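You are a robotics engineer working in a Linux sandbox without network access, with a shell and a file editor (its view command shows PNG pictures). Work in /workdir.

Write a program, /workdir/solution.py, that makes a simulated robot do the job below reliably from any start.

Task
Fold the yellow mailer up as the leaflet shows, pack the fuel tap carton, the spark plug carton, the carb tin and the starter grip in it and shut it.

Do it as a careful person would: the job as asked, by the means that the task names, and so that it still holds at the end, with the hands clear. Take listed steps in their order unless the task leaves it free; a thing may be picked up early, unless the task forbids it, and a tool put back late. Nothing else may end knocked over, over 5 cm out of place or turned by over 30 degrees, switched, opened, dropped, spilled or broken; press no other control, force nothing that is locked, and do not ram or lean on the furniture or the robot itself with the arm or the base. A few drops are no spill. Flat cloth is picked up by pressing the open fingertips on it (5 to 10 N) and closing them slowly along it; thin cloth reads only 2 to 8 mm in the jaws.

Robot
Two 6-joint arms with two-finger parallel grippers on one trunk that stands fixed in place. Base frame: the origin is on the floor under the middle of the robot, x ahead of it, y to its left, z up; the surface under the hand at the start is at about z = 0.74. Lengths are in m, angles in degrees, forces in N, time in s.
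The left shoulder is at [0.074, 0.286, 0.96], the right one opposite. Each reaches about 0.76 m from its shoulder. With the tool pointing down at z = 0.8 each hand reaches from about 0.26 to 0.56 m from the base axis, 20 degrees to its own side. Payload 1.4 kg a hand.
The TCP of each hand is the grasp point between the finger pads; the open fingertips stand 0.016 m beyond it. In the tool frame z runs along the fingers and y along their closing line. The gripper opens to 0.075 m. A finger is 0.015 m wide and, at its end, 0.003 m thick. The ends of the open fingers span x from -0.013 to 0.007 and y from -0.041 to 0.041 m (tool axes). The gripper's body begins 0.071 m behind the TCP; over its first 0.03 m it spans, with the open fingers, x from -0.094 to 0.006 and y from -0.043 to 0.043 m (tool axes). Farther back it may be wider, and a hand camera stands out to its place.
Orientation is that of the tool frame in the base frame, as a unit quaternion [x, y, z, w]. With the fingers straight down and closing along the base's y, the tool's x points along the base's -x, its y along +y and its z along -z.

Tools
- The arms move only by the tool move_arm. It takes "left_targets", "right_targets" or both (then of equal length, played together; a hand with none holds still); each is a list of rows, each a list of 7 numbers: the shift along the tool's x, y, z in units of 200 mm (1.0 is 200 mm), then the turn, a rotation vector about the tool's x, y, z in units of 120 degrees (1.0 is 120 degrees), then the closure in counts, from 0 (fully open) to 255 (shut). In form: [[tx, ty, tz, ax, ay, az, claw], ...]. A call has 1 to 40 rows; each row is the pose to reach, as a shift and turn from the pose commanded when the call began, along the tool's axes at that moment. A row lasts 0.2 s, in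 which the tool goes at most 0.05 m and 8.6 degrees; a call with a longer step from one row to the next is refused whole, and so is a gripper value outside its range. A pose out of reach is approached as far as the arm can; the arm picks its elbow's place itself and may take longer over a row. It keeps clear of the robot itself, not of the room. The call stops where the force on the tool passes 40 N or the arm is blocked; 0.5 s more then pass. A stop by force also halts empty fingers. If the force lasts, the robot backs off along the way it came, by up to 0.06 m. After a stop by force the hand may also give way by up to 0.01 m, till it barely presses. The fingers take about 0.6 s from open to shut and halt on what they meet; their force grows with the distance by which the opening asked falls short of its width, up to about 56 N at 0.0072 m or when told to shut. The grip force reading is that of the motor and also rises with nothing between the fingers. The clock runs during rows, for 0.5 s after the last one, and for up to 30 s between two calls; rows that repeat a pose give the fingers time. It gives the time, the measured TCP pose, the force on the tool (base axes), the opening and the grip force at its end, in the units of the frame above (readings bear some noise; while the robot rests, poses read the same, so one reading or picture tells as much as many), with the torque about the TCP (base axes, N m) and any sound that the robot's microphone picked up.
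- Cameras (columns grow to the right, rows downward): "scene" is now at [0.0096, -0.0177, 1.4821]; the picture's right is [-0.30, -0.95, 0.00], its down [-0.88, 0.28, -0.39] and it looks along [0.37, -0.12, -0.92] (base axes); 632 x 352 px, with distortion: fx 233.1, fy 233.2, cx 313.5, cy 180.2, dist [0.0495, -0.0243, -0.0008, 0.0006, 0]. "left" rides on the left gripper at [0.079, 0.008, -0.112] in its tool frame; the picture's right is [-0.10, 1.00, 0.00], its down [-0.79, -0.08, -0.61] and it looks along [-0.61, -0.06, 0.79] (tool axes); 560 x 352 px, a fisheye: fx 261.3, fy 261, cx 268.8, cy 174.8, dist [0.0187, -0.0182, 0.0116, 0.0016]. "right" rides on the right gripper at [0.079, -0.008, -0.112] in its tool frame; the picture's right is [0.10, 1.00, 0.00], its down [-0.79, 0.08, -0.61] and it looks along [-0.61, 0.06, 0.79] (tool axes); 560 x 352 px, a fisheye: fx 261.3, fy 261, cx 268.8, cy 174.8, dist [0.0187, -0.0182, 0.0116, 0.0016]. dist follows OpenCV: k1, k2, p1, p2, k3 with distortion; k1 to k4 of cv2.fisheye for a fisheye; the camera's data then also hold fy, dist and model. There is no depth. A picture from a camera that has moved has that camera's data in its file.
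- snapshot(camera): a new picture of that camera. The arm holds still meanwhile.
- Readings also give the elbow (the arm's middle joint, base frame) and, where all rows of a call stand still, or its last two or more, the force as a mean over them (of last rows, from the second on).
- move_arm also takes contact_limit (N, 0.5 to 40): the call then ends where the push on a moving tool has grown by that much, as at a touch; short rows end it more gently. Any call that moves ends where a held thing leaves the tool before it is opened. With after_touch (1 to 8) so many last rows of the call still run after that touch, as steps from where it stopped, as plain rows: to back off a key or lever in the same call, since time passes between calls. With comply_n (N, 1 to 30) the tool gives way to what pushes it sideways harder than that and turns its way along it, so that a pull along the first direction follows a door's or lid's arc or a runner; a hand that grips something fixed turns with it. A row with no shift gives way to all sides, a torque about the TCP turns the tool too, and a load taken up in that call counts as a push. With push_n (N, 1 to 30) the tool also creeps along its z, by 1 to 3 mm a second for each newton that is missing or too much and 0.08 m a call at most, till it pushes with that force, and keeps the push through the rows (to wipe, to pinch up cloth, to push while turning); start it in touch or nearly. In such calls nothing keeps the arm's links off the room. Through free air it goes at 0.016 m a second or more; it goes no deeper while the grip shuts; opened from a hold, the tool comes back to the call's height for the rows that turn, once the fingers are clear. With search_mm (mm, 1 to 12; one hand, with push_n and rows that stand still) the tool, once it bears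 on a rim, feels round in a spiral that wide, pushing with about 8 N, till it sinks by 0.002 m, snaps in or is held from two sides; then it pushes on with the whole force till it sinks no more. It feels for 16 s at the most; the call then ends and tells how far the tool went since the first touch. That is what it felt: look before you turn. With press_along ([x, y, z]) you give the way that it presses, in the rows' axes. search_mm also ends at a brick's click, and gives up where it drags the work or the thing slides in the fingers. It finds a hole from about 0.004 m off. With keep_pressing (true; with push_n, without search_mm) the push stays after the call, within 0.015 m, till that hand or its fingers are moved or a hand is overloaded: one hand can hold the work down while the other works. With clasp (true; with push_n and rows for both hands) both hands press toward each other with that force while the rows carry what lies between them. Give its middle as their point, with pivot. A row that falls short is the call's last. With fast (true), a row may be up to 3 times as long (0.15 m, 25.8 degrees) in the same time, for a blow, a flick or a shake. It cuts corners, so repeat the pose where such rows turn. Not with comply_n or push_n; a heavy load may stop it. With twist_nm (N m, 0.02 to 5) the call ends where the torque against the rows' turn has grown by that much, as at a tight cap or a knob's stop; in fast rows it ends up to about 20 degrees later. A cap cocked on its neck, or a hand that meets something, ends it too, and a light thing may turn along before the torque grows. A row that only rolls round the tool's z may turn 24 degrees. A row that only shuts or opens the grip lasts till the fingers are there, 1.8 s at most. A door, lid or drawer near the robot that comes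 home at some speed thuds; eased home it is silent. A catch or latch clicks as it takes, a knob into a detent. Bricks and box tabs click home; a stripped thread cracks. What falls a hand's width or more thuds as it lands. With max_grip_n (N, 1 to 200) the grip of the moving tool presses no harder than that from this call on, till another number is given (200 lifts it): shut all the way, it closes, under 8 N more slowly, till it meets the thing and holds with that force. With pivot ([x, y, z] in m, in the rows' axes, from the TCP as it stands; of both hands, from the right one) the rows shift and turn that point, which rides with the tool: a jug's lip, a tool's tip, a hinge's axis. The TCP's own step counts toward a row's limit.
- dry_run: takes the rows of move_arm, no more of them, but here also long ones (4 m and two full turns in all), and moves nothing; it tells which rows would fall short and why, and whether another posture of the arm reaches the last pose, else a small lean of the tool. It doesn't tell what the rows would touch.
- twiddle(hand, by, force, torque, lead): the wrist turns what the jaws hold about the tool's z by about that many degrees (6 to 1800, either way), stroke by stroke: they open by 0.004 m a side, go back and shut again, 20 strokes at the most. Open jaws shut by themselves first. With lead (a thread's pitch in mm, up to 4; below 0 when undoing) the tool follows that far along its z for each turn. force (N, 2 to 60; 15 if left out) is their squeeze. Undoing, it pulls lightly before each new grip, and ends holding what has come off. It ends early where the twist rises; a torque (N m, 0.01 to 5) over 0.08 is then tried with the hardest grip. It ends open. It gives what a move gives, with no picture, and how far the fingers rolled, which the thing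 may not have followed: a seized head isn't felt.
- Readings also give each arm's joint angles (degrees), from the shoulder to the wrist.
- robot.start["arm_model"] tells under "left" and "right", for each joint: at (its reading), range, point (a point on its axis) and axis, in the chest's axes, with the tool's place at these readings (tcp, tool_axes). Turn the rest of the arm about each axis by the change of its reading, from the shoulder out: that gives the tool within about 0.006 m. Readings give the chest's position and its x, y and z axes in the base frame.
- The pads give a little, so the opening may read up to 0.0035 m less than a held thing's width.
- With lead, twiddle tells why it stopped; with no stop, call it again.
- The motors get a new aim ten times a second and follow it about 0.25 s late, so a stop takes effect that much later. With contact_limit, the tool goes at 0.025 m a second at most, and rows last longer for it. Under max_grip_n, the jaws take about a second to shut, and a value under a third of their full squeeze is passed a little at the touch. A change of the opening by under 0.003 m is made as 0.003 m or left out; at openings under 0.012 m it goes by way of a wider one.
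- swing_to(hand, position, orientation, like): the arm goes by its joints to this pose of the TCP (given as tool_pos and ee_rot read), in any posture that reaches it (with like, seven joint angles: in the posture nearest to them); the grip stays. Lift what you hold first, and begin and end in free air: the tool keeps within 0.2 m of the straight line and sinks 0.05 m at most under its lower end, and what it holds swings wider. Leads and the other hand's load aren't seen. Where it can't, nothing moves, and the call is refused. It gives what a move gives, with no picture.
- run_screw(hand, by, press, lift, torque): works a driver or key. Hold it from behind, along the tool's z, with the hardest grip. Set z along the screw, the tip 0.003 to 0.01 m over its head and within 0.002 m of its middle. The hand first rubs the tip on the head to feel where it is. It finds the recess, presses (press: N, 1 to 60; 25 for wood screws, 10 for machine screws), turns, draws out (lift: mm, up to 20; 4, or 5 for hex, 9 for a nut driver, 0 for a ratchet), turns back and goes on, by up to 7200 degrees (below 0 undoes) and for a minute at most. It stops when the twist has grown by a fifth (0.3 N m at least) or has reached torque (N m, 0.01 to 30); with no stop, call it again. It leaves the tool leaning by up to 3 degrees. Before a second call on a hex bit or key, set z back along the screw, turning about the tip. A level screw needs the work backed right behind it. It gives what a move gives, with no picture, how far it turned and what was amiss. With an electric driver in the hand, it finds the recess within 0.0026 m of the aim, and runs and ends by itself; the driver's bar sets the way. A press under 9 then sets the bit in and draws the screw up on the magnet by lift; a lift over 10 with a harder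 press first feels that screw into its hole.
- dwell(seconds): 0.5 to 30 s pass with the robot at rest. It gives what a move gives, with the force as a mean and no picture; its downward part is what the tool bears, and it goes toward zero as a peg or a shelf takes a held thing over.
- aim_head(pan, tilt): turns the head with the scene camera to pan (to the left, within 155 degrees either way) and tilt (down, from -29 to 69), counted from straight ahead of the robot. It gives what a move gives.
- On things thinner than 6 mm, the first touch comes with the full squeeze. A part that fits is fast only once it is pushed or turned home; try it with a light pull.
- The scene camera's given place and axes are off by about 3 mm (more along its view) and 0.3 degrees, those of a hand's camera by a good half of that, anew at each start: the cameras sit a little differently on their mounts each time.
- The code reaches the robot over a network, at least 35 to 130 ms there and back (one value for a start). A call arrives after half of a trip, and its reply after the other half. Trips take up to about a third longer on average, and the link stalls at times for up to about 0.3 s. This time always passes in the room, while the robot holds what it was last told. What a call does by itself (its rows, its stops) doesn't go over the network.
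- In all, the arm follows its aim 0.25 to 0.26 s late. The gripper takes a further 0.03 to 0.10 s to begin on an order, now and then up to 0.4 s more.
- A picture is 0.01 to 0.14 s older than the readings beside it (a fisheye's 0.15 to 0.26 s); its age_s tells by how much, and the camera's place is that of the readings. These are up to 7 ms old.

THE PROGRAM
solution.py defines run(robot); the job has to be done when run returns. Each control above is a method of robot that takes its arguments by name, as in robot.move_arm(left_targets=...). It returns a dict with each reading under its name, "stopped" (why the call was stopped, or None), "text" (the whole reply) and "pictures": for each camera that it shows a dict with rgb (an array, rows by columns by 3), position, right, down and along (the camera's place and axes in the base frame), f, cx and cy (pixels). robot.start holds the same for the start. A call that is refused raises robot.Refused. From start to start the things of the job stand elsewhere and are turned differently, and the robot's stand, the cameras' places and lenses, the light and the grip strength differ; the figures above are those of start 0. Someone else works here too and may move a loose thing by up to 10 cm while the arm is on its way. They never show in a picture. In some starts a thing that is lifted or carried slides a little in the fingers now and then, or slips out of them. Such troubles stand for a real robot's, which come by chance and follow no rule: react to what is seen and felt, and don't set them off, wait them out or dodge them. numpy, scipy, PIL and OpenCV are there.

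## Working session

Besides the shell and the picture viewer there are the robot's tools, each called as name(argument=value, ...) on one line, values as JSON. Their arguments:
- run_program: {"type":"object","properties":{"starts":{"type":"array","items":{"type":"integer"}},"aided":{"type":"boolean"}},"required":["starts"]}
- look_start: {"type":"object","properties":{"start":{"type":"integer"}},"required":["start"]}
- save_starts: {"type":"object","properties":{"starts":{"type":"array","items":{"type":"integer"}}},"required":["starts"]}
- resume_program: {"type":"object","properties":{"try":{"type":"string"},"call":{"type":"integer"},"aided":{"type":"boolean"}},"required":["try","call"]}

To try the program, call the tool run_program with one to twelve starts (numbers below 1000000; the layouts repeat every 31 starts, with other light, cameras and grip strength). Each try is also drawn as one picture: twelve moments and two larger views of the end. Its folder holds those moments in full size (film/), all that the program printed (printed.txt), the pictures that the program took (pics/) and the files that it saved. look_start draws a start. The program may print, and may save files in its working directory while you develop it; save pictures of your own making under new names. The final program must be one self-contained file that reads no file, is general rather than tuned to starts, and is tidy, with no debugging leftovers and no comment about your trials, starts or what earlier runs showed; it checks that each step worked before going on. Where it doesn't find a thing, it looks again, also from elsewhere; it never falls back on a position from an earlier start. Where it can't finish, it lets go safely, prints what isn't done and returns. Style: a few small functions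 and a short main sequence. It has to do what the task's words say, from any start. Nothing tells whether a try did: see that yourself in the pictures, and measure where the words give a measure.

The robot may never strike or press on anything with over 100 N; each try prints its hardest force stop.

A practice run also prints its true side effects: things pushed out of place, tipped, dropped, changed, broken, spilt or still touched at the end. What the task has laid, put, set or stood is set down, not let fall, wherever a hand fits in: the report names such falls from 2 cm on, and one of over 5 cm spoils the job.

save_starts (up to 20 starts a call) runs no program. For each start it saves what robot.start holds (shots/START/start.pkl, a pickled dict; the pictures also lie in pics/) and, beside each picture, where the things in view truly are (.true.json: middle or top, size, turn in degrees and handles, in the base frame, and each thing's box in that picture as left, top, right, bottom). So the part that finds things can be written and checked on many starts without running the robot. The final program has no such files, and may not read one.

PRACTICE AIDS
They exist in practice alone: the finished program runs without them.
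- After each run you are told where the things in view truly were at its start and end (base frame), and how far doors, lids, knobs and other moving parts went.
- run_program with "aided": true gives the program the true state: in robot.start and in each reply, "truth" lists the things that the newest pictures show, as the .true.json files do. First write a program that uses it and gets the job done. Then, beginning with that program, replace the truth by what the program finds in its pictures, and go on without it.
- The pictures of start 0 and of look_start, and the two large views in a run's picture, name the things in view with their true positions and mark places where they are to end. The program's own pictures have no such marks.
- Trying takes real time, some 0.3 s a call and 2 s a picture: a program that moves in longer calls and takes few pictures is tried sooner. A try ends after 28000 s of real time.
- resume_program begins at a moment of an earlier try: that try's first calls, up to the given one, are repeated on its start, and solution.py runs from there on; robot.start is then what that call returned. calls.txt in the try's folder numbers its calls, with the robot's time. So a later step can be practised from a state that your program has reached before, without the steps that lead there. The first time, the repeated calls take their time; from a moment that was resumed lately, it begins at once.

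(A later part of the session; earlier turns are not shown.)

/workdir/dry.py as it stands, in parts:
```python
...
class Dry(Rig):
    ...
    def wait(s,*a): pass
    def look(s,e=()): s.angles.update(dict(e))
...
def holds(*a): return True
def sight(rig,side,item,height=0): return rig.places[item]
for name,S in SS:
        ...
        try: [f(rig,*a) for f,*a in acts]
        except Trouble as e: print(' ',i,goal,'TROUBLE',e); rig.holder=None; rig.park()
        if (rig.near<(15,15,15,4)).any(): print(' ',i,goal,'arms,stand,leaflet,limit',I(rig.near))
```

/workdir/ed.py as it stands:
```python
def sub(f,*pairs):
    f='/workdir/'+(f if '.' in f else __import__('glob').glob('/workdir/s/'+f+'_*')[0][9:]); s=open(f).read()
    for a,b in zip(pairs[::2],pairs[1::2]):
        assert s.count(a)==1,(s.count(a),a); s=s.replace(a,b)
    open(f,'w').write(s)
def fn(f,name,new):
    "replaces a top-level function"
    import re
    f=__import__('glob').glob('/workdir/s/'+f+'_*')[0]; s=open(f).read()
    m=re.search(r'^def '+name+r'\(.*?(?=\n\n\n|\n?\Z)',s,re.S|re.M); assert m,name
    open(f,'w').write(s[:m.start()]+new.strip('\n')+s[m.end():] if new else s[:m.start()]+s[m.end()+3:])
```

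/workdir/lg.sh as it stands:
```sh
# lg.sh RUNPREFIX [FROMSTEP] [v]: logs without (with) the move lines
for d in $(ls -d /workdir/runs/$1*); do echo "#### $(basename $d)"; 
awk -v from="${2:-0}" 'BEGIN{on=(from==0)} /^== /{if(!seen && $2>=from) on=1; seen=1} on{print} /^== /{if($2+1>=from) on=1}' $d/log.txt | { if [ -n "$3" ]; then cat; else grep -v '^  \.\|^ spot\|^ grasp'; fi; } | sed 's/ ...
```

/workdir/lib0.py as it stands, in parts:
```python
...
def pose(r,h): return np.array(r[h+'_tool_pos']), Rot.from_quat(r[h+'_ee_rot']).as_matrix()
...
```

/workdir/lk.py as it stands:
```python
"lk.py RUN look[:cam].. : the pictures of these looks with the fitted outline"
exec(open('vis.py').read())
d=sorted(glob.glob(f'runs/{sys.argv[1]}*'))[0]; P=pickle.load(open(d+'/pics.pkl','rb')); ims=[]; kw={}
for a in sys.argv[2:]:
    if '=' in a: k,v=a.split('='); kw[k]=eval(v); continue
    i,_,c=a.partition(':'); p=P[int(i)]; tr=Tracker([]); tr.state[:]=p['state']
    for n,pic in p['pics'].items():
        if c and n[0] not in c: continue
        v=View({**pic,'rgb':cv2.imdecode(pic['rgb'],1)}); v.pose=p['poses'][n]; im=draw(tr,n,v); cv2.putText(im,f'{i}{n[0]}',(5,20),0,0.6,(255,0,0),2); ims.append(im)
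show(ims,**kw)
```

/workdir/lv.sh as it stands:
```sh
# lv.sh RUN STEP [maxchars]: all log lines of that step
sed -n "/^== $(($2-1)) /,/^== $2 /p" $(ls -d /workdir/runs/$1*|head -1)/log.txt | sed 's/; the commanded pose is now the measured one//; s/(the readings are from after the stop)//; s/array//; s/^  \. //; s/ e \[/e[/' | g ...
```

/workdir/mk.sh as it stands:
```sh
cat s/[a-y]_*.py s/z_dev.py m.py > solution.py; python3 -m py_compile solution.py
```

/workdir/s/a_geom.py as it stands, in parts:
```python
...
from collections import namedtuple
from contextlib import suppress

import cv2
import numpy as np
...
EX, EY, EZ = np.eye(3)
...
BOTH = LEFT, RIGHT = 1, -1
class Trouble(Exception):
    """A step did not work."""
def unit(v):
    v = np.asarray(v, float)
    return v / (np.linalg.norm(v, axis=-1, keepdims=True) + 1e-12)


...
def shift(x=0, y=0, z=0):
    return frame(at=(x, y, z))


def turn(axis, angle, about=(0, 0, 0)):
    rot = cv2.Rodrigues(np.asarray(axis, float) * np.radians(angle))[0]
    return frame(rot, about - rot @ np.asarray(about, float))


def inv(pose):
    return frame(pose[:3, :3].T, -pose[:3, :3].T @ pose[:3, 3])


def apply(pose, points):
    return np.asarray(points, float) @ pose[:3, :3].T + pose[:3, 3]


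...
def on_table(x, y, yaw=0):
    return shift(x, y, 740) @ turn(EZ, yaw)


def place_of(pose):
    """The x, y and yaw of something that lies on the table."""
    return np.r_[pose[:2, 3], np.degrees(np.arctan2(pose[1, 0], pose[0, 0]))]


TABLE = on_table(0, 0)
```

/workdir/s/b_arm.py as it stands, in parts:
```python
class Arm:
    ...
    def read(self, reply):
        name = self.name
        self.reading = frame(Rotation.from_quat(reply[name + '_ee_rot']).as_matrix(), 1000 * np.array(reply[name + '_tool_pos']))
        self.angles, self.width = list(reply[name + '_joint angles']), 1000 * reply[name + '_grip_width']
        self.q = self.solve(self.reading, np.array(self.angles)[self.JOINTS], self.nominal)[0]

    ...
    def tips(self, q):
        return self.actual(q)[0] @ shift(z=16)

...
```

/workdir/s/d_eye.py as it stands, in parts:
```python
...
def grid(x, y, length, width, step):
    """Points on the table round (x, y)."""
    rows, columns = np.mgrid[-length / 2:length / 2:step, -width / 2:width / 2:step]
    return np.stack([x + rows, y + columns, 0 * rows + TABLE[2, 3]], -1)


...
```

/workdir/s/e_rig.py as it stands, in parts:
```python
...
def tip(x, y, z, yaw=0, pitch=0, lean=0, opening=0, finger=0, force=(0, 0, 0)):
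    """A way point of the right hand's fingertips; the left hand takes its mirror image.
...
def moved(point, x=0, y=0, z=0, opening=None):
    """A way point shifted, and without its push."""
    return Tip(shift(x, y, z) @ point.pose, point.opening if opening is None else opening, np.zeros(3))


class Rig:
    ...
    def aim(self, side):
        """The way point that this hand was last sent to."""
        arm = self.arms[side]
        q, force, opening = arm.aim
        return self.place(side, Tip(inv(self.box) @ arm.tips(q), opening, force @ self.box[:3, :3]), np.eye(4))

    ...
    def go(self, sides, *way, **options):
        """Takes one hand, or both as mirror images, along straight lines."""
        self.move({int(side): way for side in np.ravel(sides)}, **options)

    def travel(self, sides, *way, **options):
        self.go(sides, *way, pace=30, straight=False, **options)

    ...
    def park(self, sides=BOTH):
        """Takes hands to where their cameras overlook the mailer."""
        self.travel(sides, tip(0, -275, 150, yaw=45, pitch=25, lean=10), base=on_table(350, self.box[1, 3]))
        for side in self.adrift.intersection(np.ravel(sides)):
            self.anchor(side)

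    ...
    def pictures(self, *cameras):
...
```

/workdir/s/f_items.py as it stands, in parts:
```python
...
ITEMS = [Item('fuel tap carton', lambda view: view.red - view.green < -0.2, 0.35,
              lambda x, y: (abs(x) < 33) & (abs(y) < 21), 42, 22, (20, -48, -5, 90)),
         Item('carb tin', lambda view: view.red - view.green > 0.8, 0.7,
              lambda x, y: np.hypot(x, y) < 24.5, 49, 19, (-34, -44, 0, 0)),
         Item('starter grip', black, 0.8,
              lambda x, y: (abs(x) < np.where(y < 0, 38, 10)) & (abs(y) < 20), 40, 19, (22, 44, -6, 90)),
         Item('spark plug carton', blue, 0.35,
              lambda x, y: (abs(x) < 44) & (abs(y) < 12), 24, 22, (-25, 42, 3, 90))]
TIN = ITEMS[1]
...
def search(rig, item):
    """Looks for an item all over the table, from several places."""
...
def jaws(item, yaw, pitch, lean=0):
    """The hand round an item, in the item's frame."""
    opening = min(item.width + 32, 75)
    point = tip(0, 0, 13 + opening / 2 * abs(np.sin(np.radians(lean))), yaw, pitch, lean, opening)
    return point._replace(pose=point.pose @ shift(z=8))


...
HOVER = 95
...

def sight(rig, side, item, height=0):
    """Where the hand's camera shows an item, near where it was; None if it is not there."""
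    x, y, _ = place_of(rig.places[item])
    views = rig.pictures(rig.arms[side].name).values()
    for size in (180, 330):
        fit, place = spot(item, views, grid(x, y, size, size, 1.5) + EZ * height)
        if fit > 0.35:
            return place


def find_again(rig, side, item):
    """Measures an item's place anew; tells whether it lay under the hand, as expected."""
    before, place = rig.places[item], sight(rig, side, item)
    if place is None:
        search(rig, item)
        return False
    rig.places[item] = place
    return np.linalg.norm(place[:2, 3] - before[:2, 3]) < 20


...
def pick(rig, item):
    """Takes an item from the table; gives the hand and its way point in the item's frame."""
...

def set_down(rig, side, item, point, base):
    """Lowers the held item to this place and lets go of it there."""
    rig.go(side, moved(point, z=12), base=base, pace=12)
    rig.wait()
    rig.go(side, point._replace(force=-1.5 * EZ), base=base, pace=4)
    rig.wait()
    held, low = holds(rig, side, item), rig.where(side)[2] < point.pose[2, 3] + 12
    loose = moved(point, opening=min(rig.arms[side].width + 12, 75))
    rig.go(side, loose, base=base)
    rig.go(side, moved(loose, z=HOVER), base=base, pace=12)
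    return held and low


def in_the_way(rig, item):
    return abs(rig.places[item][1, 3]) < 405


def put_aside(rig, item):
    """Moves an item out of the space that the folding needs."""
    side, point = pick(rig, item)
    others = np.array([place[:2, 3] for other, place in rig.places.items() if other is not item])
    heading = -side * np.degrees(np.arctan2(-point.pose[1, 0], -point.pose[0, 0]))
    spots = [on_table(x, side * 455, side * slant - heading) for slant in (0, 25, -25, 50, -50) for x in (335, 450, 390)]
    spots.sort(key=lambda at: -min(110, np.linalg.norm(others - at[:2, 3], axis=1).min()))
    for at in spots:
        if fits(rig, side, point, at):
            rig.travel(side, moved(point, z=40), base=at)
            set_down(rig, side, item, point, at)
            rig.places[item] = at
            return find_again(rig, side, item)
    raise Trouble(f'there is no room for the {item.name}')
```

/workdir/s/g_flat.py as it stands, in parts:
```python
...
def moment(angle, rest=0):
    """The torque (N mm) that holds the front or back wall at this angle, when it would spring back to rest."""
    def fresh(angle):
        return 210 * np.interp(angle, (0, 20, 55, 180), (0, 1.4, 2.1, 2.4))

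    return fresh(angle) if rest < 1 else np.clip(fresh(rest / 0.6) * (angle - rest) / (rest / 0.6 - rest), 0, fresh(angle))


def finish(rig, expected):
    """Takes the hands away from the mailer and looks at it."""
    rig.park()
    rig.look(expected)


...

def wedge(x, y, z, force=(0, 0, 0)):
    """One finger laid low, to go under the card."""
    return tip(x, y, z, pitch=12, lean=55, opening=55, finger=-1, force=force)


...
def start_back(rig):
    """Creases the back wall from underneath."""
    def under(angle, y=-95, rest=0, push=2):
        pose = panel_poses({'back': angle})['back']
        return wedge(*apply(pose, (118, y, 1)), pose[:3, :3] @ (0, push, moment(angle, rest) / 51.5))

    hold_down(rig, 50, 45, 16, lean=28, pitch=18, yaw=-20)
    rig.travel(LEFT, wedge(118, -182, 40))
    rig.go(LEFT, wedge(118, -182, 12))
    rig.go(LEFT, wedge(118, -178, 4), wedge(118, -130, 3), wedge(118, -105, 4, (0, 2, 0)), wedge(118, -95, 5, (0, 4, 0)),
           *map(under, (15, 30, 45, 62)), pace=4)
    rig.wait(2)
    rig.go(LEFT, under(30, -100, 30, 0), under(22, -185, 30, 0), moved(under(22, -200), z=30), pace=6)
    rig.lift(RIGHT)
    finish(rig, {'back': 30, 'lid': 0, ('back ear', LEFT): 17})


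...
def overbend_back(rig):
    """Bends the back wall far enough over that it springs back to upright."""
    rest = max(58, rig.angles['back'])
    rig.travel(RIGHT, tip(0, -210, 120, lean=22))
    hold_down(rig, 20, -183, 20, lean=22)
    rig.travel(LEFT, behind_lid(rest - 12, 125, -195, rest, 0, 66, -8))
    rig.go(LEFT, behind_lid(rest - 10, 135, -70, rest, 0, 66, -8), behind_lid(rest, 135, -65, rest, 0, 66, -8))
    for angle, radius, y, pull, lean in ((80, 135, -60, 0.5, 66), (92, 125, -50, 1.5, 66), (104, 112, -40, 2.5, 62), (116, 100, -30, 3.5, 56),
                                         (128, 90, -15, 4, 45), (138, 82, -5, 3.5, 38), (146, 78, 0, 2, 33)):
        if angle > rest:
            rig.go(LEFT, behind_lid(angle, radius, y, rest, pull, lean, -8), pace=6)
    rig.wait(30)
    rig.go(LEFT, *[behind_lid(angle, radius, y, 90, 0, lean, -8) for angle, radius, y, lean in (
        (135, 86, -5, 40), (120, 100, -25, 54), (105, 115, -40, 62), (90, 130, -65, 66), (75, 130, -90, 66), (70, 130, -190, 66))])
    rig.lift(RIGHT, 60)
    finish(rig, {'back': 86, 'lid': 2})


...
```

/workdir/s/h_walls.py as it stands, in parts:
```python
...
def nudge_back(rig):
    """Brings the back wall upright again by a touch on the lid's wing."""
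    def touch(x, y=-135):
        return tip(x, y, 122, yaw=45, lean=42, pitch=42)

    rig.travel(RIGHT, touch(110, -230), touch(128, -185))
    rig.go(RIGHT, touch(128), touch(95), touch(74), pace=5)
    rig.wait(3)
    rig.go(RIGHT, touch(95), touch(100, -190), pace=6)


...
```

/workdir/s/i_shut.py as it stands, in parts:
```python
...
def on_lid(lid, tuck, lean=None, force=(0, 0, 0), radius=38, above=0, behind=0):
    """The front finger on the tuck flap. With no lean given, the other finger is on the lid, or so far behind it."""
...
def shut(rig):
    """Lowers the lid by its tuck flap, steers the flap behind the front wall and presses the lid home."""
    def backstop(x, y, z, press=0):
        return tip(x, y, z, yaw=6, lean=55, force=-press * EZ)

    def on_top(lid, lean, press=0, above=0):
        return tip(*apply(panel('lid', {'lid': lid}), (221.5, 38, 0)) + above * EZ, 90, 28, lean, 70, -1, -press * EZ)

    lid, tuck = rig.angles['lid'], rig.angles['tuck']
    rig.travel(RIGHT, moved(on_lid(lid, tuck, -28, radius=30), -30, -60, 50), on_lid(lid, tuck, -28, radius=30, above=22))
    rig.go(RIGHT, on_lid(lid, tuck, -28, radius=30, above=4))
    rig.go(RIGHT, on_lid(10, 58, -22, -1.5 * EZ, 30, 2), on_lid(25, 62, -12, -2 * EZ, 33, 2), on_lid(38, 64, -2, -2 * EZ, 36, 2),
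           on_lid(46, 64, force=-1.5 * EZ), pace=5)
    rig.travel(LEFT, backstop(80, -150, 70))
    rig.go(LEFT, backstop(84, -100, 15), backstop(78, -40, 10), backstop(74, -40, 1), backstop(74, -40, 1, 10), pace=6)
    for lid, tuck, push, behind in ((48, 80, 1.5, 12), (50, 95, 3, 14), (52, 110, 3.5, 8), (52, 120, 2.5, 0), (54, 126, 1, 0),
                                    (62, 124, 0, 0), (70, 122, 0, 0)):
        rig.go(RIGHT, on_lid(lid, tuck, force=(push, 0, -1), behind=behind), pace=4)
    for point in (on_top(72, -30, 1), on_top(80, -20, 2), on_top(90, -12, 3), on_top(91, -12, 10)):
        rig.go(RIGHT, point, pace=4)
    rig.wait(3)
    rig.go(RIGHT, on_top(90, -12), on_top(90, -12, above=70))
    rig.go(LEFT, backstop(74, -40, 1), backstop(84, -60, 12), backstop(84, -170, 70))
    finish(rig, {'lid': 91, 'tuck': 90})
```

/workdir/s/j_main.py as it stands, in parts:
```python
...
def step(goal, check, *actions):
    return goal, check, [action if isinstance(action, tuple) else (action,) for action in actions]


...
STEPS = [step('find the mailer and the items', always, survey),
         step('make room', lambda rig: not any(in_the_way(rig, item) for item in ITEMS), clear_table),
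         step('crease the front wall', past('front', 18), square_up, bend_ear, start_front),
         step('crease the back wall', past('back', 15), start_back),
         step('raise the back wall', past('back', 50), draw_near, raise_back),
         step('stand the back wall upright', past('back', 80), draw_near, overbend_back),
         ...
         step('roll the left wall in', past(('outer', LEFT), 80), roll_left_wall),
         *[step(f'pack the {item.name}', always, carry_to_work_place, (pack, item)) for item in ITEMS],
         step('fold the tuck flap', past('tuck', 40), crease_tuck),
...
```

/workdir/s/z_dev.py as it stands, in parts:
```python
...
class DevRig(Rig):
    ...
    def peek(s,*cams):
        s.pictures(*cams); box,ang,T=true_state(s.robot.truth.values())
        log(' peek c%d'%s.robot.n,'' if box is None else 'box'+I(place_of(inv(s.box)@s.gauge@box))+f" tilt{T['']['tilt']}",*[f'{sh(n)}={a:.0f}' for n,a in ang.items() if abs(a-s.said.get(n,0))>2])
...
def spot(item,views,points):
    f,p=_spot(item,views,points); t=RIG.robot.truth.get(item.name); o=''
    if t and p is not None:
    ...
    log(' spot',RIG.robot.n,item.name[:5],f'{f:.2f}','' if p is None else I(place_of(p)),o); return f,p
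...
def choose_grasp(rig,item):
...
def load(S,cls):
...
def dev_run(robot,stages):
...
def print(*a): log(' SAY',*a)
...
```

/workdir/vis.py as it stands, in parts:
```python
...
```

View /workdir/v/a.png

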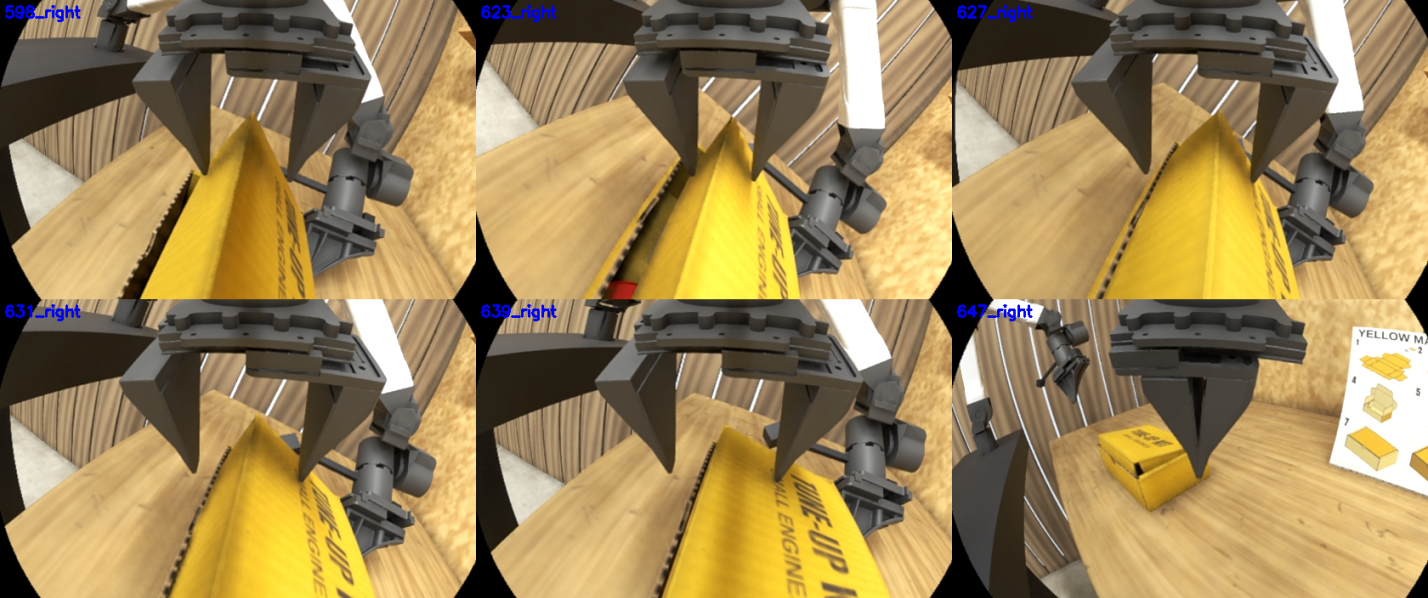

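```bash
cd /workdir; cat > items.py <<'E'
"items.py RUN: true item places in the box frame at each look"
exec(open('vis.py').read())
for d in sorted(glob.glob(f'runs/{sys.argv[1]}*')):
  P=pickle.load(open(d+'/pics.pkl','rb')); last={}; print(d)
  box=None
  for i,p in enumerate(P):
    T={t['name']:t for t in p['truth']}
    if 'yellow mailer' in T: t=T['yellow mailer']; box=on_table(1000*t['centre'][0],1000*t['centre'][1],t['yaw']+90)
    for it in ITEMS:
        if it.name in T:
            t=T[it.name]; q=apply(inv(box),1000*np.array(t['centre']))
            if abs(q[0])<70 and abs(q[1])<110 and np.linalg.norm(q-last.get(it.name,0))>2:
                last[it.name]=q; print(' ',i,it.name,q.round(),round((t['yaw']-place_of(box)[2])%180),'tilt',t.get('tilt'))
E
python3 items.py 065_start20; sh lg.sh 065_start20 14 | cut -c1-900 | head -8
```

```text
runs/065_start20
  23 fuel tap carton [ 12. -51.  14.] 90 tilt 0
  23 carb tin [-41. -44.  12.] 48 tilt 0
  23 starter grip [19. 49. 12.] 90 tilt 0
  23 spark plug carton [-26.  53.  14.] 89 tilt 0
  29 carb tin [-39. -45.  12.] 49 tilt 0
  29 spark plug carton [-28.  52.  14.] 90 tilt 0
  32 starter grip [20. 52. 12.] 90 tilt 0
  32 spark plug carton [-25.  53.  14.] 89 tilt 0
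  33 fuel tap carton [ 14. -52.  14.] 92 tilt 0
#### 065_start20
 look22 c377 [414 1 0] LFe=81 Lt=75/81 Li=116/98 Rt=72/82 Ri=123/97 | == 14 c396 t870
 == 15 c415 t902
 == 16 c434 t934
 == 17 c453 t967
 look23 c463 [413 2 0] mis0.09 lid=-6/-9 tuck=47/56 LBe=81/90 Lt=75/81 Li=116/98 Lw=-1/4 RBe=81/90 Rt=72/83 Ri=122/97 Rw=-4/1 | == 18 c464 t1003
 look24 c474 [415 3 0] mis0.08 lid=-3 tuck=50/56 LBe=80 Lt=75/81 Li=116/98 Lw=56/53 RBe=81 Rt=72/83 Ri=122/97 Rw=58/51 | == 19 c475 t1034
 look25 c480 [415 6 0] mis0.12 lid=-1/-7 tuck=52 Lt=74/81 Li=116/98 Rt=69/83 Ri=120/98 | look26 c490 [415 4 -1] mis0.09 back=84 lid=6 tuck=51/55 Lt=75/81 Li=116/98 Lw=111/98 Rt=71/83 Ri=122/97 | == 20 c491 t1074
```

```bash
cd /workdir; for i in 14 15 16 17; do sh lv.sh 065_start20 $i 1200; done; sh lv.sh 065_start20 1 2500
```

```text
370 L [-8 -105 31]e[-2 0 -4] w 9|370 R [-8 -105 31]e[-4 0 -4] w 9|371 L [-8 -105 28]e[-1 -1 -2] w 9|371 R [-8 -105 28]e[-4 0 -2] w 9|372 L [-8 -105 100]e[-2 0 -6] w 30|372 R [-8 -105 100]e[-3 -1 -5] w 30| look22 c377 [414 1 0] err[2 1 0] mis0.04 LFe=81 Lt=75/81 Li=116/98 Rt=72/82 Ri=123/97| spot 380 fuel 0.83 [426 -416 135] err[6 0 0]|382 R [-2 0 5]e[1 1 -1] w 74|384 R [-2 0 5]e[-1 1 -1] w 41|385 R [-2 0 40]e[-3 2 -6] w 41|387 R [-2 0 81]e[-4 -1 -4] w 41|388 R [-2 0 81]e[-2 0 -1] w 41|389 R [-2 0 17]e[-6 1 -1] w 41|391 R [-2 0 5]e[-8 -1 0] w 41|393 R [-2 0 5]e[-6 0 0] w 53|394 R [-2 0 100]e[-3 0 -5] w 53|

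 spot 399 carb 0.89 [333 -454 0] err[-3 3 -47]|401 R [2 0 5]e[0 0 1] w 75|403 R [2 0 5]e[0 1 0] w 47|404 R [2 0 40]e[-2 2 -4] w 47|406 R [2 0 81]e[-4 1 -5] w 47|407 R [2 0 81]e[-2 0 0] w 47|408 R [2 0 17]e[-3 1 1] w 47|410 R [2 0 5]e[-5 0 0] w 47|412 R [2 0 5]e[-4 0 0] w 60|413 R [2 0 100]e[-4 -1 -3] w 60|

 spot 418 start 0.86 [446 455 0] err[0 -4 0]|420 L [2 0 5]e[4 1 3] w 72|422 L [2 0 5]e[3 0 1] w 39|423 L [2 0 40]e[1 1 -4] w 39|425 L [2 0 81]e[-1 -2 -3] w 39|426 L [2 0 81]e[-2 0 -3] w 39|427 L [2 0 17]e[-3 0 0] w 39|429 L [2 0 5]e[-5 0 3] w 39|431 L [2 0 5]e[-3 1 2] w 51|432 L [2 0 100]e[-3 -1 -7] w 51|

 spot 437 spark 0.84 [333 453 180] err[-1 -1 0]|439 L [-2 0 5]e[3 -1 2] w 56|441 L [-2 0 5]e[3 -1 1] w 24|442 L [-2 0 40]e[0 1 -2] w 24|444 L [-2 0 81]e[-2 -1 -4] w 24|445 L [-2 0 81]e[-2 0 -3] w 24|446 L [-2 0 17]e[-1 -1 -1] w 24|448 L [-2 0 5]e[-3 -2 1] w 24|450 L [-2 0 5]e[-2 -1 1] w 36|451 L [-2 0 100]e[-3 -1 -6] w 36|

 spot 58 spark 0.82 [304 287 96] err[-4 2 0]|60 L [-2 0 5]e[1 0 0] w 56|62 L [-2 0 5]e[0 0 0] w 24|63 L [-2 0 40]e[-3 0 -2] w 24|65 L [-2 0 17]e[1 0 0] w 24|67 L [-2 0 5]e[-3 2 0] w 24|69 L [-2 0 5]e[0 0 -1] w 36|70 L [-2 0 100]e[-1 1 -2] w 36| spot 72 spark 0.83 [334 453 180] err[-2 -1 0]| spot 75 carb 0.88 [553 -285 0] err[-4 5 -48]|77 R [2 0 5]e[0 1 3] w 75|79 R [2 0 5]e[-1 1 1] w 47|80 R [2 0 40]e[-3 1 -5] w 47|82 R [2 0 17]e[0 0 0] w 47|84 R [2 0 5]e[-2 0 0] w 47|86 R [2 0 5]e[-2 0 0] w 60|87 R [2 0 100]e[-2 0 -2] w 60| spot 89 carb 0.88 [334 -454 0] err[-3 3 -47]| spot 92 start 0.44 [588 199 -63] err[-4 -6 -1]|94 L [2 0 5]e[2 1 4] w 70|96 L [2 0 5]e[0 1 0] w 39|97 L [2 0 40]e[-1 0 -6] w 39|99 L [2 0 17]e[1 1 2] w 39|101 L [2 0 5]e[-3 2 -2] w 39|103 L [2 0 5]e[-2 1 0] w 52|104 L [2 0 100]e[-1 0 -4] w 52| spot 106 start 0.86 [446 454 0] err[0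 -2 0]| look1 c111 [411 -60 1] err[0 0 0] mis0.01|
```

```bash
cd /workdir; python3 lk.py 065_start20 33 cols=3 s=0.9
```

```text
(no output)
```

View /workdir/v/a.png

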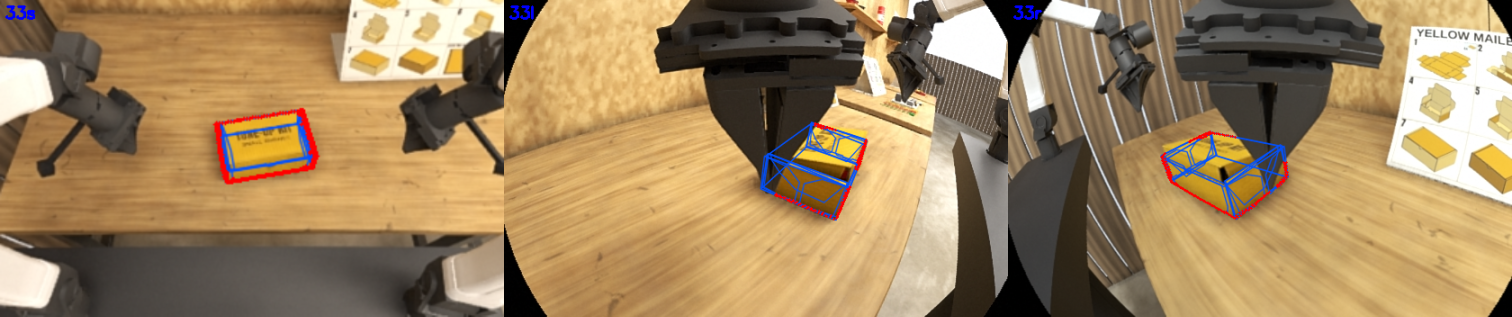

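```bash
cd /workdir
python3 - <<'E'
from ed import *
sub('f',"(20, -48, -5, 90)","(21, -39, -5, 90)","(-34, -44, 0, 0)","(-29, -49, 0, 0)","(22, 44, -6, 90)","(22, 39, -6, 90)","(-25, 42, 3, 90)","(-25, 26, 3, 90)")
fn('f','set_down','''
def set_down(rig, side, item, point, base):
    """Lowers the held item to this place and lets go of it there."""
    rig.go(side, moved(point, z=14), base=base, pace=12)
    arm = rig.arms[side]
    trail = arm.tips(arm.aim[0])[:3, 3] - arm.tips(arm.q)[:3, 3]
    rig.places[item], base = base, shift(*np.clip(trail[:2], -6, 6), -2) @ base
    rig.go(side, point, base=base, pace=4)
    held, loose = holds(rig, side, item), moved(point, opening=min(arm.width + 12, 75))
    rig.go(side, loose, base=base)
    rig.go(side, moved(loose, z=HOVER), base=base, pace=12)
    if not held:
        lost(rig, item)


def lost(rig, item):
    search(rig, item)
    raise Trouble(f'the {item.name} slipped out of the fingers')
''')
sub('f',"""            rig.places[item] = at
""","")
sub('f','''def sight(rig, side, item, height=0):
    """Where the hand's camera shows an item, near where it was; None if it is not there."""
    x, y, _ = place_of(rig.places[item])
    views = rig.pictures(rig.arms[side].name).values()
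    for size in (180, 330):
        fit, place = spot(item, views, grid(x, y, size, size, 1.5) + EZ * height)
        if fit > 0.35:
            return place
''','''def sight(rig, side, item, near, sizes=(180, 330)):
    """Where the hand's camera shows an item, near this place and at its height; None if it is not there."""
    views, raised = rig.pictures(rig.arms[side].name).values(), shift(z=near[2, 3] - TABLE[2, 3])
    for size in sizes:
        fit, place = spot(item, views, apply(raised, grid(max(near[0, 3], rig.edge + size / 2 - 60), near[1, 3], size, size, 1.5)))
        if fit > 0.35:
            return raised @ place
''',"before, place = rig.places[item], sight(rig, side, item)","before = rig.places[item]\n    place = sight(rig, side, item, before @ shift(z=TABLE[2, 3] - before[2, 3]))")
fn('i','pack','''
def packed(rig, item):
    return (np.abs(place_of(inv(rig.box) @ rig.places[item])[:2]) < (60, 90)).all()


def pack(rig, item):
    """Sets an item down in its place in the mailer, allowing for how it is seen to sit in the jaws."""
    side, point = pick(rig, item)
    arm, (x, y, tilt, yaw) = rig.arms[side], item.slot
    heading = -side * np.degrees(np.arctan2(-point.pose[1, 0], -point.pose[0, 0]))
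    slot = rig.box @ shift(x, y, 3) @ turn(EY, tilt) @ turn(EZ, -side * yaw - heading)
    beside = rig.box @ shift(-30 - x, side * 200 - y) @ inv(rig.box) @ slot
    rig.travel(side, moved(point, z=42), base=beside)
    supposed = arm.tips(arm.q) @ inv(rig.place(side, point, np.eye(4)).pose)
    seen = sight(rig, side, item, supposed, (160,))
    if not holds(rig, side, item):
        lost(rig, item)
    if seen is not None:
        point = moved(point, x=-np.clip((inv(supposed) @ seen)[0, 3], -15, 15) * (item is not TIN))
    rig.go(side, moved(point, z=76), base=beside, pace=15)
    rig.go(side, moved(point, z=76), base=slot, pace=15)
    set_down(rig, side, item, point, slot)
    sight(rig, side, item, rig.places[item], (160,))
    rig.park(side)
''')
sub('j',"step(f'pack the {item.name}', always,","step(f'pack the {item.name}', partial(packed, item=item),")
sub('a',"from contextlib import suppress\n","from contextlib import suppress\nfrom functools import partial\n")
sub('i','''    for lid, tuck, push, behind in ((48, 80, 1.5, 12), (50, 95, 3, 14), (52, 110, 3.5, 8), (52, 120, 2.5, 0), (54, 126, 1, 0),
                                    (62, 124, 0, 0), (70, 122, 0, 0)):
        rig.go(RIGHT, on_lid(lid, tuck, force=(push, 0, -1), behind=behind), pace=4)
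    for point in (on_top(72, -30, 1), on_top(80, -20, 2), on_top(90, -12, 3), on_top(91, -12, 10)):
''','''    for lid, tuck, push, press, behind in ((48, 80, 1.5, 1, 12), (50, 95, 3, 1, 14), (52, 110, 3.5, 1, 8), (52, 120, 2.5, 1, 0),
                                           (54, 126, 1, 2, 0), (64, 124, 0.3, 3, 0), (73, 122, 0, 3.5, 0)):
        rig.go(RIGHT, on_lid(lid, tuck, force=(push, 0, -press), behind=behind), pace=4)
    for point in (on_top(76, -30, 4), on_top(83, -20, 6), on_top(90, -12, 8), on_top(91, -12, 14)):
''',"rig.wait(3)\n    rig.go(RIGHT, on_top(90, -12),","rig.wait(30)\n    rig.go(RIGHT, on_top(90, -12),",
"""    finish(rig, {'lid': 91, 'tuck': 90})""","""    rig.park()
    rig.travel(BOTH, tip(0, -220, 110, yaw=85, pitch=12, opening=75))
    rig.look({'lid': 85})""")
sub('g','''def wedge(x, y, z, force=(0, 0, 0)):''','''def wedge(x, y, z, force=(0, 0, 0), opening=55):''',"pitch=12, lean=55, opening=55,","pitch=12, lean=55, opening=opening,",
"def under(angle, y=-95, rest=0, push=2):","def under(angle, y=-95, rest=0, push=2, opening=55):",
"moment(angle, rest) / 51.5))","moment(angle, rest) / 51.5), opening)",
"under(30, -100, 30, 0), under(22, -185, 30, 0), moved(under(22, -200), z=30)","under(30, -100, 30, 0, 68), under(22, -185, 30, 0, 75), moved(under(22, -200, opening=75), z=30)")
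E
sed -i 's/def sight(rig,side,item,height=0): return rig.places\[item\]/def sight(rig,side,item,near,sizes=0): return near/' dry.py
cat > m.py <<'E'
def run(robot): dev_run(robot,STEPS)
E
sh mk.sh; python3 dry.py 065_start20 3 3 4 v; python3 dry.py 065_start20 14 14 23; grep '^== 13' runs/065_start20/log.txt
```

```text
#### 065_start20 [358 -15 -1]
== 3 crease the back wall
  R[50 45 2] 27  R:base=0f@14
  L[91 -79 69] 43  L:LBe=-1f@26 L:back=0f@24
  L[114 -178 81] 26  L:LBe=-1f@8
  R[50 45 82] 11  R:base=0f@0
#### 065_start20 [438 -2 -2]
== 13 roll the left wall in c368 t816
```

```bash
cd /workdir; python3 - <<'E'
from ed import *
sub('i',"""        point = moved(point, x=-np.clip((inv(supposed) @ seen)[0, 3], -15, 15) * (item is not TIN))
""","""        along = unit(np.cross(point.pose[:3, 1], EZ))
        point = moved(point, *-along * np.clip((inv(supposed) @ seen)[:3, 3] * (1, -side, 0) @ along, -15, 15))
""",'''    side, point = pick(rig, item)
    arm, (x''','''    _, (_, pitch, lean) = choose_grasp(rig, item)
    if lean or pitch not in (0, 15):
        put_aside(rig, item)
    side, point = pick(rig, item)
    arm, (x''')
E
sh mk.sh; python3 dry.py 065_start20 14 14 23
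```

```text
#### 065_start20 [438 -2 -2]
```

resume_program(try="065_start20", call=368, aided=true)

```text
start 20: the program ran to its end; ended at 1292 s after 199 calls; force stops 0; side effects: none; picture: runs/067_start20/film.png
truly, at the start (base frame, m): yellow mailer middle [0.411, -0.061, 0.741], turned -89.0 degrees; fuel tap carton middle [0.423, -0.414, 0.751], turned -45.0 degrees; yellow mailer inside top [0.415, -0.061, 0.743], turned -89.0 degrees; spark plug carton middle [0.306, 0.289, 0.751], turned 96.0 degrees; carb tin middle [0.548, -0.286, 0.749], turned -132.0 degrees; starter grip middle [0.581, 0.199, 0.749], turned 118.0 degrees; yellow mailer left front ear middle [0.312, 0.072, 0.741], turned to -0.0 degrees (shut 90.0, open 0.0); yellow mailer front wall middle [0.313, -0.063, 0.741], turned to 0.0 degrees (shut 90.0, open 0.0); yellow mailer left outer wall middle [0.409, 0.079, 0.741], turned to 0.0 degrees (shut 90.0, open 0.0); yellow mailer left wall top middle [0.408, 0.114, 0.741], turned to 0.0 degrees (shut 90.0, open 0.0); yellow mailer left inner wall middle [0.408, 0.148, 0.741], turned to 0.0 degrees (shut 90.0, open 0.0); yellow mailer right front ear middle [0.316, -0.198, 0.741], turned to -0.0 degrees (shut 90.0, open 0.0); yellow mailer right outer wall middle [0.413, -0.201, 0.741], turned to 0.0 degrees (shut 90.0, open 0.0); yellow mailer right wall top middle [0.414, -0.236, 0.741], turned to 0.0 degrees (shut 90.0, open 0.0); yellow mailer left back ear middle [0.506, 0.075, 0.741], turned to 0.0 degrees (shut 90.0, open 0.0); yellow mailer right inner wall middle [0.414, -0.27, 0.741], turned to 0.0 degrees (shut 90.0, open 0.0)
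truly, at the end (base frame, m): yellow mailer left wall top middle [0.369, 0.107, 0.805], turned to 82.0 degrees (shut 90.0, open 0.0); yellow mailer right wall top middle [0.398, -0.101, 0.805], turned to 82.8 degrees (shut 90.0, open 0.0); yellow mailer left outer wall middle [0.368, 0.11, 0.773], turned to 89.6 degrees (shut 90.0, open 0.0); yellow mailer right outer wall middle [0.399, -0.104, 0.773], turned to 89.6 degrees (shut 90.0, open 0.0); yellow mailer left inner wall middle [0.369, 0.103, 0.774], turned to 97.3 degrees (shut 90.0, open 0.0); yellow mailer right inner wall middle [0.398, -0.097, 0.774], turned to 96.5 degrees (shut 90.0, open 0.0); yellow mailer lid middle [0.384, 0.003, 0.802], turned to 90.8 degrees (shut 90.0, open 0.0); yellow mailer back wall middle [0.449, 0.012, 0.773], turned to 91.2 degrees (shut 90.0, open 0.0); yellow mailer front wall middle [0.317, -0.007, 0.773], turned to 89.2 degrees (shut 90.0, open 0.0); mailer leaflet middle [0.762, -0.47, 0.873], turned -88.0 degrees
truly, parts that move: yellow mailer left front ear turns from 90 (shut) to 0 (open) degrees: -0 at the start, -0 to 172 on the way, 89.6 at the end; yellow mailer front wall turns from 90 (shut) to 0 (open) degrees: 0 at the start, 0 to 92.1 on the way, 89.2 at the end; yellow mailer left outer wall turns from 90 (shut) to 0 (open) degrees: 0 at the start, -6.7 to 90.4 on the way, 89.6 at the end; yellow mailer left wall top turns from 90 (shut) to 0 (open) degrees: 0 at the start, -0.1 to 95.3 on the way, 82 at the end; yellow mailer left inner wall turns from 90 (shut) to 0 (open) degrees: 0 at the start, 0 to 102.4 on the way, 97.3 at the end; yellow mailer right front ear turns from 90 (shut) to 0 (open) degrees: -0 at the start, -0 to 169.6 on the way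, 89.6 at the end; yellow mailer right outer wall turns from 90 (shut) to 0 (open) degrees: 0 at the start, 0 to 90.7 on the way, 89.6 at the end; yellow mailer right wall top turns from 90 (shut) to 0 (open) degrees: 0 at the start, -0.7 to 92.3 on the way, 82.8 at the end
```

```bash
cd /workdir; sh lg.sh 067 | cut -c1-420; grep spot runs/067*/log.txt; python3 items.py 067; sh lv.sh 067 22
```

```text
#### 067_start20
 look0 c377 [413 0 -1] LFe=81/90 LBe=87 Lt=75/81 Li=116/98 RFe=80/90 Rt=72/82 Ri=123/97 | == 14 c398 t871
 == 15 c419 t903
 == 16 c440 t936
 == 17 c461 t970
 look1 c471 [415 0 0] mis0.08 lid=-6/-10 tuck=47/55 LFe=80 LBe=81 Lt=75/81 Li=116/98 RFe=80/90 RBe=81/90 Rt=72/82 Ri=123/97 Rw=-5/1 | == 18 c472 t1006
 look2 c482 [415 -1 0] mis0.08 lid=-0 tuck=48/55 Lt=76/81 Li=119/98 Lw=47/53 RFe=79 RBe=80 Rt=72/82 Ri=123/97 Rw=36/53 | == 19 c483 t1037
 look3 c488 [415 2 0] mis0.13 lid=0/-8 tuck=47 Lt=74/81 Li=120/98 Rt=70/83 Ri=120/97 Rw=35/53 | look4 c498 [418 -2 -2] mis0.08 lid=-2 tuck=49/54 Lt=74/81 Li=122/98 Lw=108/90 Rt=72/83 Ri=122/96 Rw=39/53 | == 20 c499 t1076
 look5 c504 [418 -5 -2] mis0.12 lid=0/-7 tuck=50 Lt=72/82 Li=119/99 Lw=110/90 Rt=71/83 Ri=122/96 Rw=40/52 | look6 c514 [421 0 -1] mis0.09 lid=1 tuck=51/54 Lt=73/81 Li=122/98 Lw=110/90 Rt=72/83 Ri=123/96 Rw=113/90 | == 21 c515 t1115
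 look7 c540 [409 1 3] err[9 -1 0] mis0.10 front=94/88 back=99/90 lid=68/77 tuck=75/98 Lt=71/82 Li=122/97 Lw=110/90 RFe=84 Rt=71/83 Ri=122/96 Rw=112/89 | CHECK FAILED | look8 c566 [388 6 7] mis0.10 front=95/89 lid=101/91 tuck=80 Lt=71/82 Li=122/97 Lw=110/90 Rt=71/83 Ri=124/96 Rw=112/89 | == 22 c567 t1292
 spot 380 fuel  0.83 [426 -415 135] err[5 1 0]
 spot 388 fuel  0.50 [373 -223 0] err[-20 0 -89]
 spot 396 fuel  0.83 [431 -19 87] err[5 -2 -3]
 spot 401 carb  0.89 [333 -454 0] err[-3 3 -47]
 spot 409 carb  0.14 [370 -199 0] err[4 -3 -48]
 spot 417 carb  0.51 [393 -47 0] err[-10 11 -48]
 spot 422 start 0.86 [446 455 0] err[1 -4 0]
 spot 430 start 0.12 [368 220 126] err[14 11 36]
 spot 438 start 0.71 [434 32 -93] err[-10 -2 -1]
 spot 443 spark 0.84 [333 453 180] err[-1 -1 0]
 spot 451 spark 0.44 [385 232 72] err[25 4 -17]
 spot 459 spark 0.74 [386 17 87] err[-5 1 -2]
runs/067_start20
  1 fuel tap carton [ 18. -26.  14.] 89 tilt 0
  1 carb tin [-35. -48.  12.] 48 tilt 0
  1 starter grip [22. 43. 24.] 93 tilt 18
  1 spark plug carton [-26.  20.  23.] 89 tilt 13
  5 starter grip [21. 45. 23.] 93 tilt 17
  7 starter grip [21. 47. 12.] 91 tilt 0
  7 spark plug carton [-27.  20.  14.] 89 tilt 0
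517 R [78 38 235]e[3 3 3] w 68|518 R [-26 38 140]e[2 2 5] w 65|520 L [74 -40 1]e[2 0 -5] w 0|521 R [-22 38 136]e[-2 0 0] w 69|522 R [-21 38 130]e[1 -1 2] w 66|523 R [-20 38 122]e[2 -1 2] w 54|524 R [-20 38 118]e[0 0 4] w 41|525 R [-20 38 114]e[-2 1 3] w 36|526 R [-28 38 98]e[-6 1 -1] w 38|527 R [-32 38 83]e[-7 1 -6] w 39|528 R [-50 38 74]e[6 1 5] w 70|529 R [-55 38 68]e[10 2 6] w 70|530 R [-57 38 62]e[12 2 8] w 70|531 R [-57 38 60]e[9 1 7] w 70|533 R [-57 38 132]e[-3 -2 -4] w 70|534 L [84 -170 70]e[0 2 2] w 0| look7 c540 [409 1 3] err[9 -1 0] mis0.10 front=94/88 back=99/90 lid=68/77 tuck=75/98 Lt=71/82 Li=122/97 Lw=110/90 RFe=84 Rt=71/83 Ri=122/96 Rw=112/89| CHECK FAILED|542 R [-40 38 115]e[-2 1 2] w 68|544 R [-26 38 140]e[-3 -3 -5] w 68|546 L [74 -40 1]e[-2 -1 -5] w 0|547 R [-22 38 136]e[6 -1 -4] w 68|548 R [-21 38 130]e[15 -2 0] w 65|549 R [-20 38 122]e[16 -2 4] w 53|550 R [-20 38 118]e[11 -2 4] w 41|551 R [-20 38 114]e[-6 -7 -13] w 38|552 R [-28 38 98]e[-4 -6 -8] w 38|553 R [-32 38 83]e[-5 -6 -5] w 38|554 R [-50 38 74]e[10 1 9] w 69|555 R [-55 38 68]e[8 1 9] w 69|556 R [-57 38 62]e[7 2 9] w 69|557 R [-57 38 60]e[5 1 9] w 69|559 R [-57 38 132]e[-2 -2 -4] w 70|560 L [84 -170 70]e[-3 2 -4] w 0| look8 c566 [388 6 7] mis0.10 front=95/89 lid=101/91 tuck=80 Lt=71/82 Li=122/97 Lw=110/90 Rt=71/83 Ri=124/96 Rw=112/89|
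```

View /workdir/runs/067_start20/film.png

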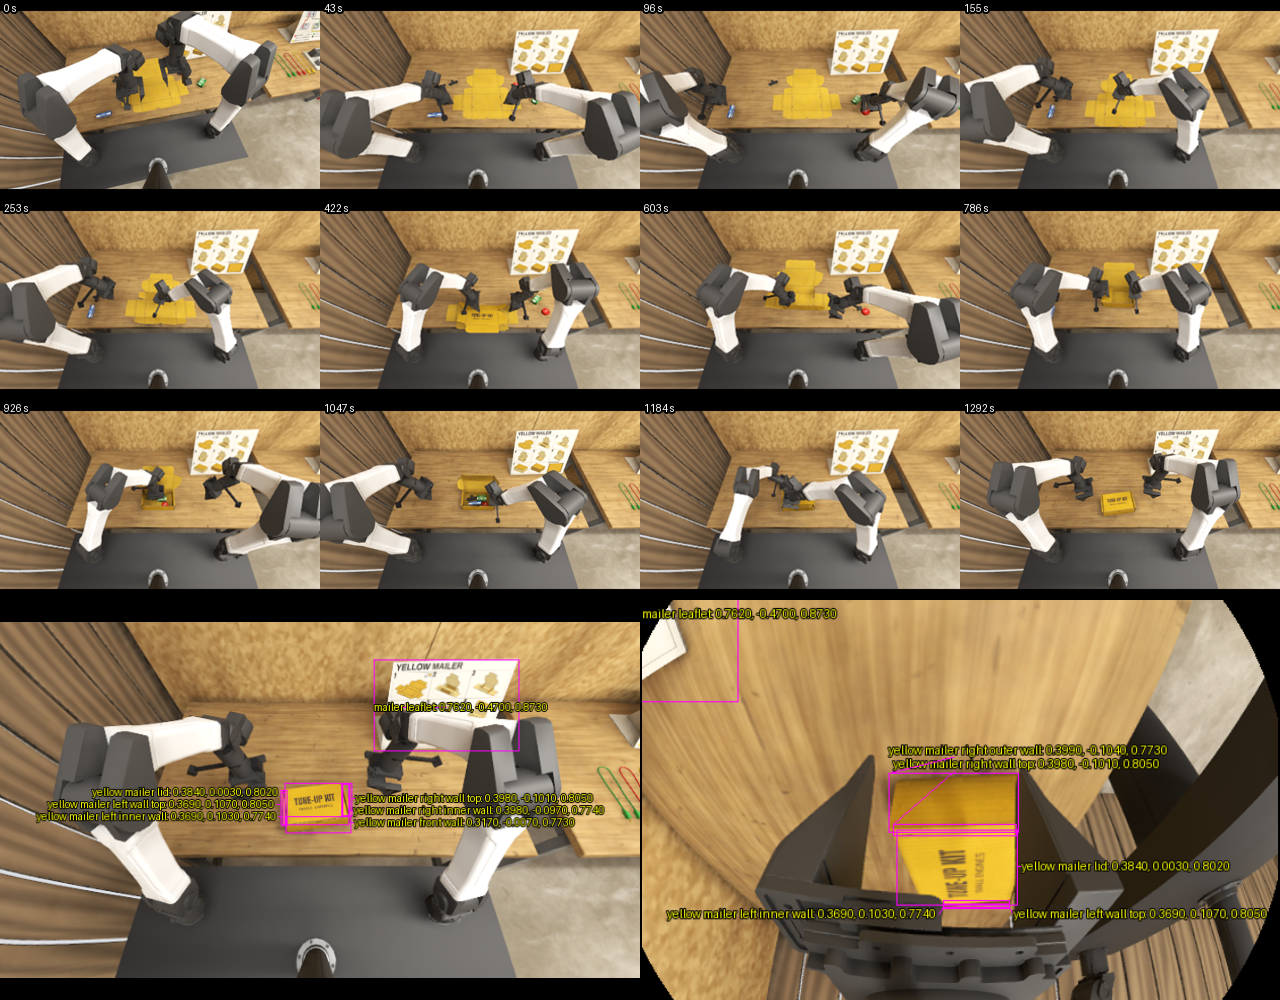

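```bash
cd /workdir; cat > m.py <<'E'
_go=DevRig.go
def go2(s,sides,*way,**kw):
    _go(s,sides,*way,**kw)
    if way[-1].pose[2,3]<100 and sides==RIGHT or s.robot.n>545: s.peek('scene','right')
DevRig.go=go2
def run(robot): dev_run(robot,STEPS[:22]+[step('shut',always,shut)])
E
sh mk.sh
```

```text
(no output)
```

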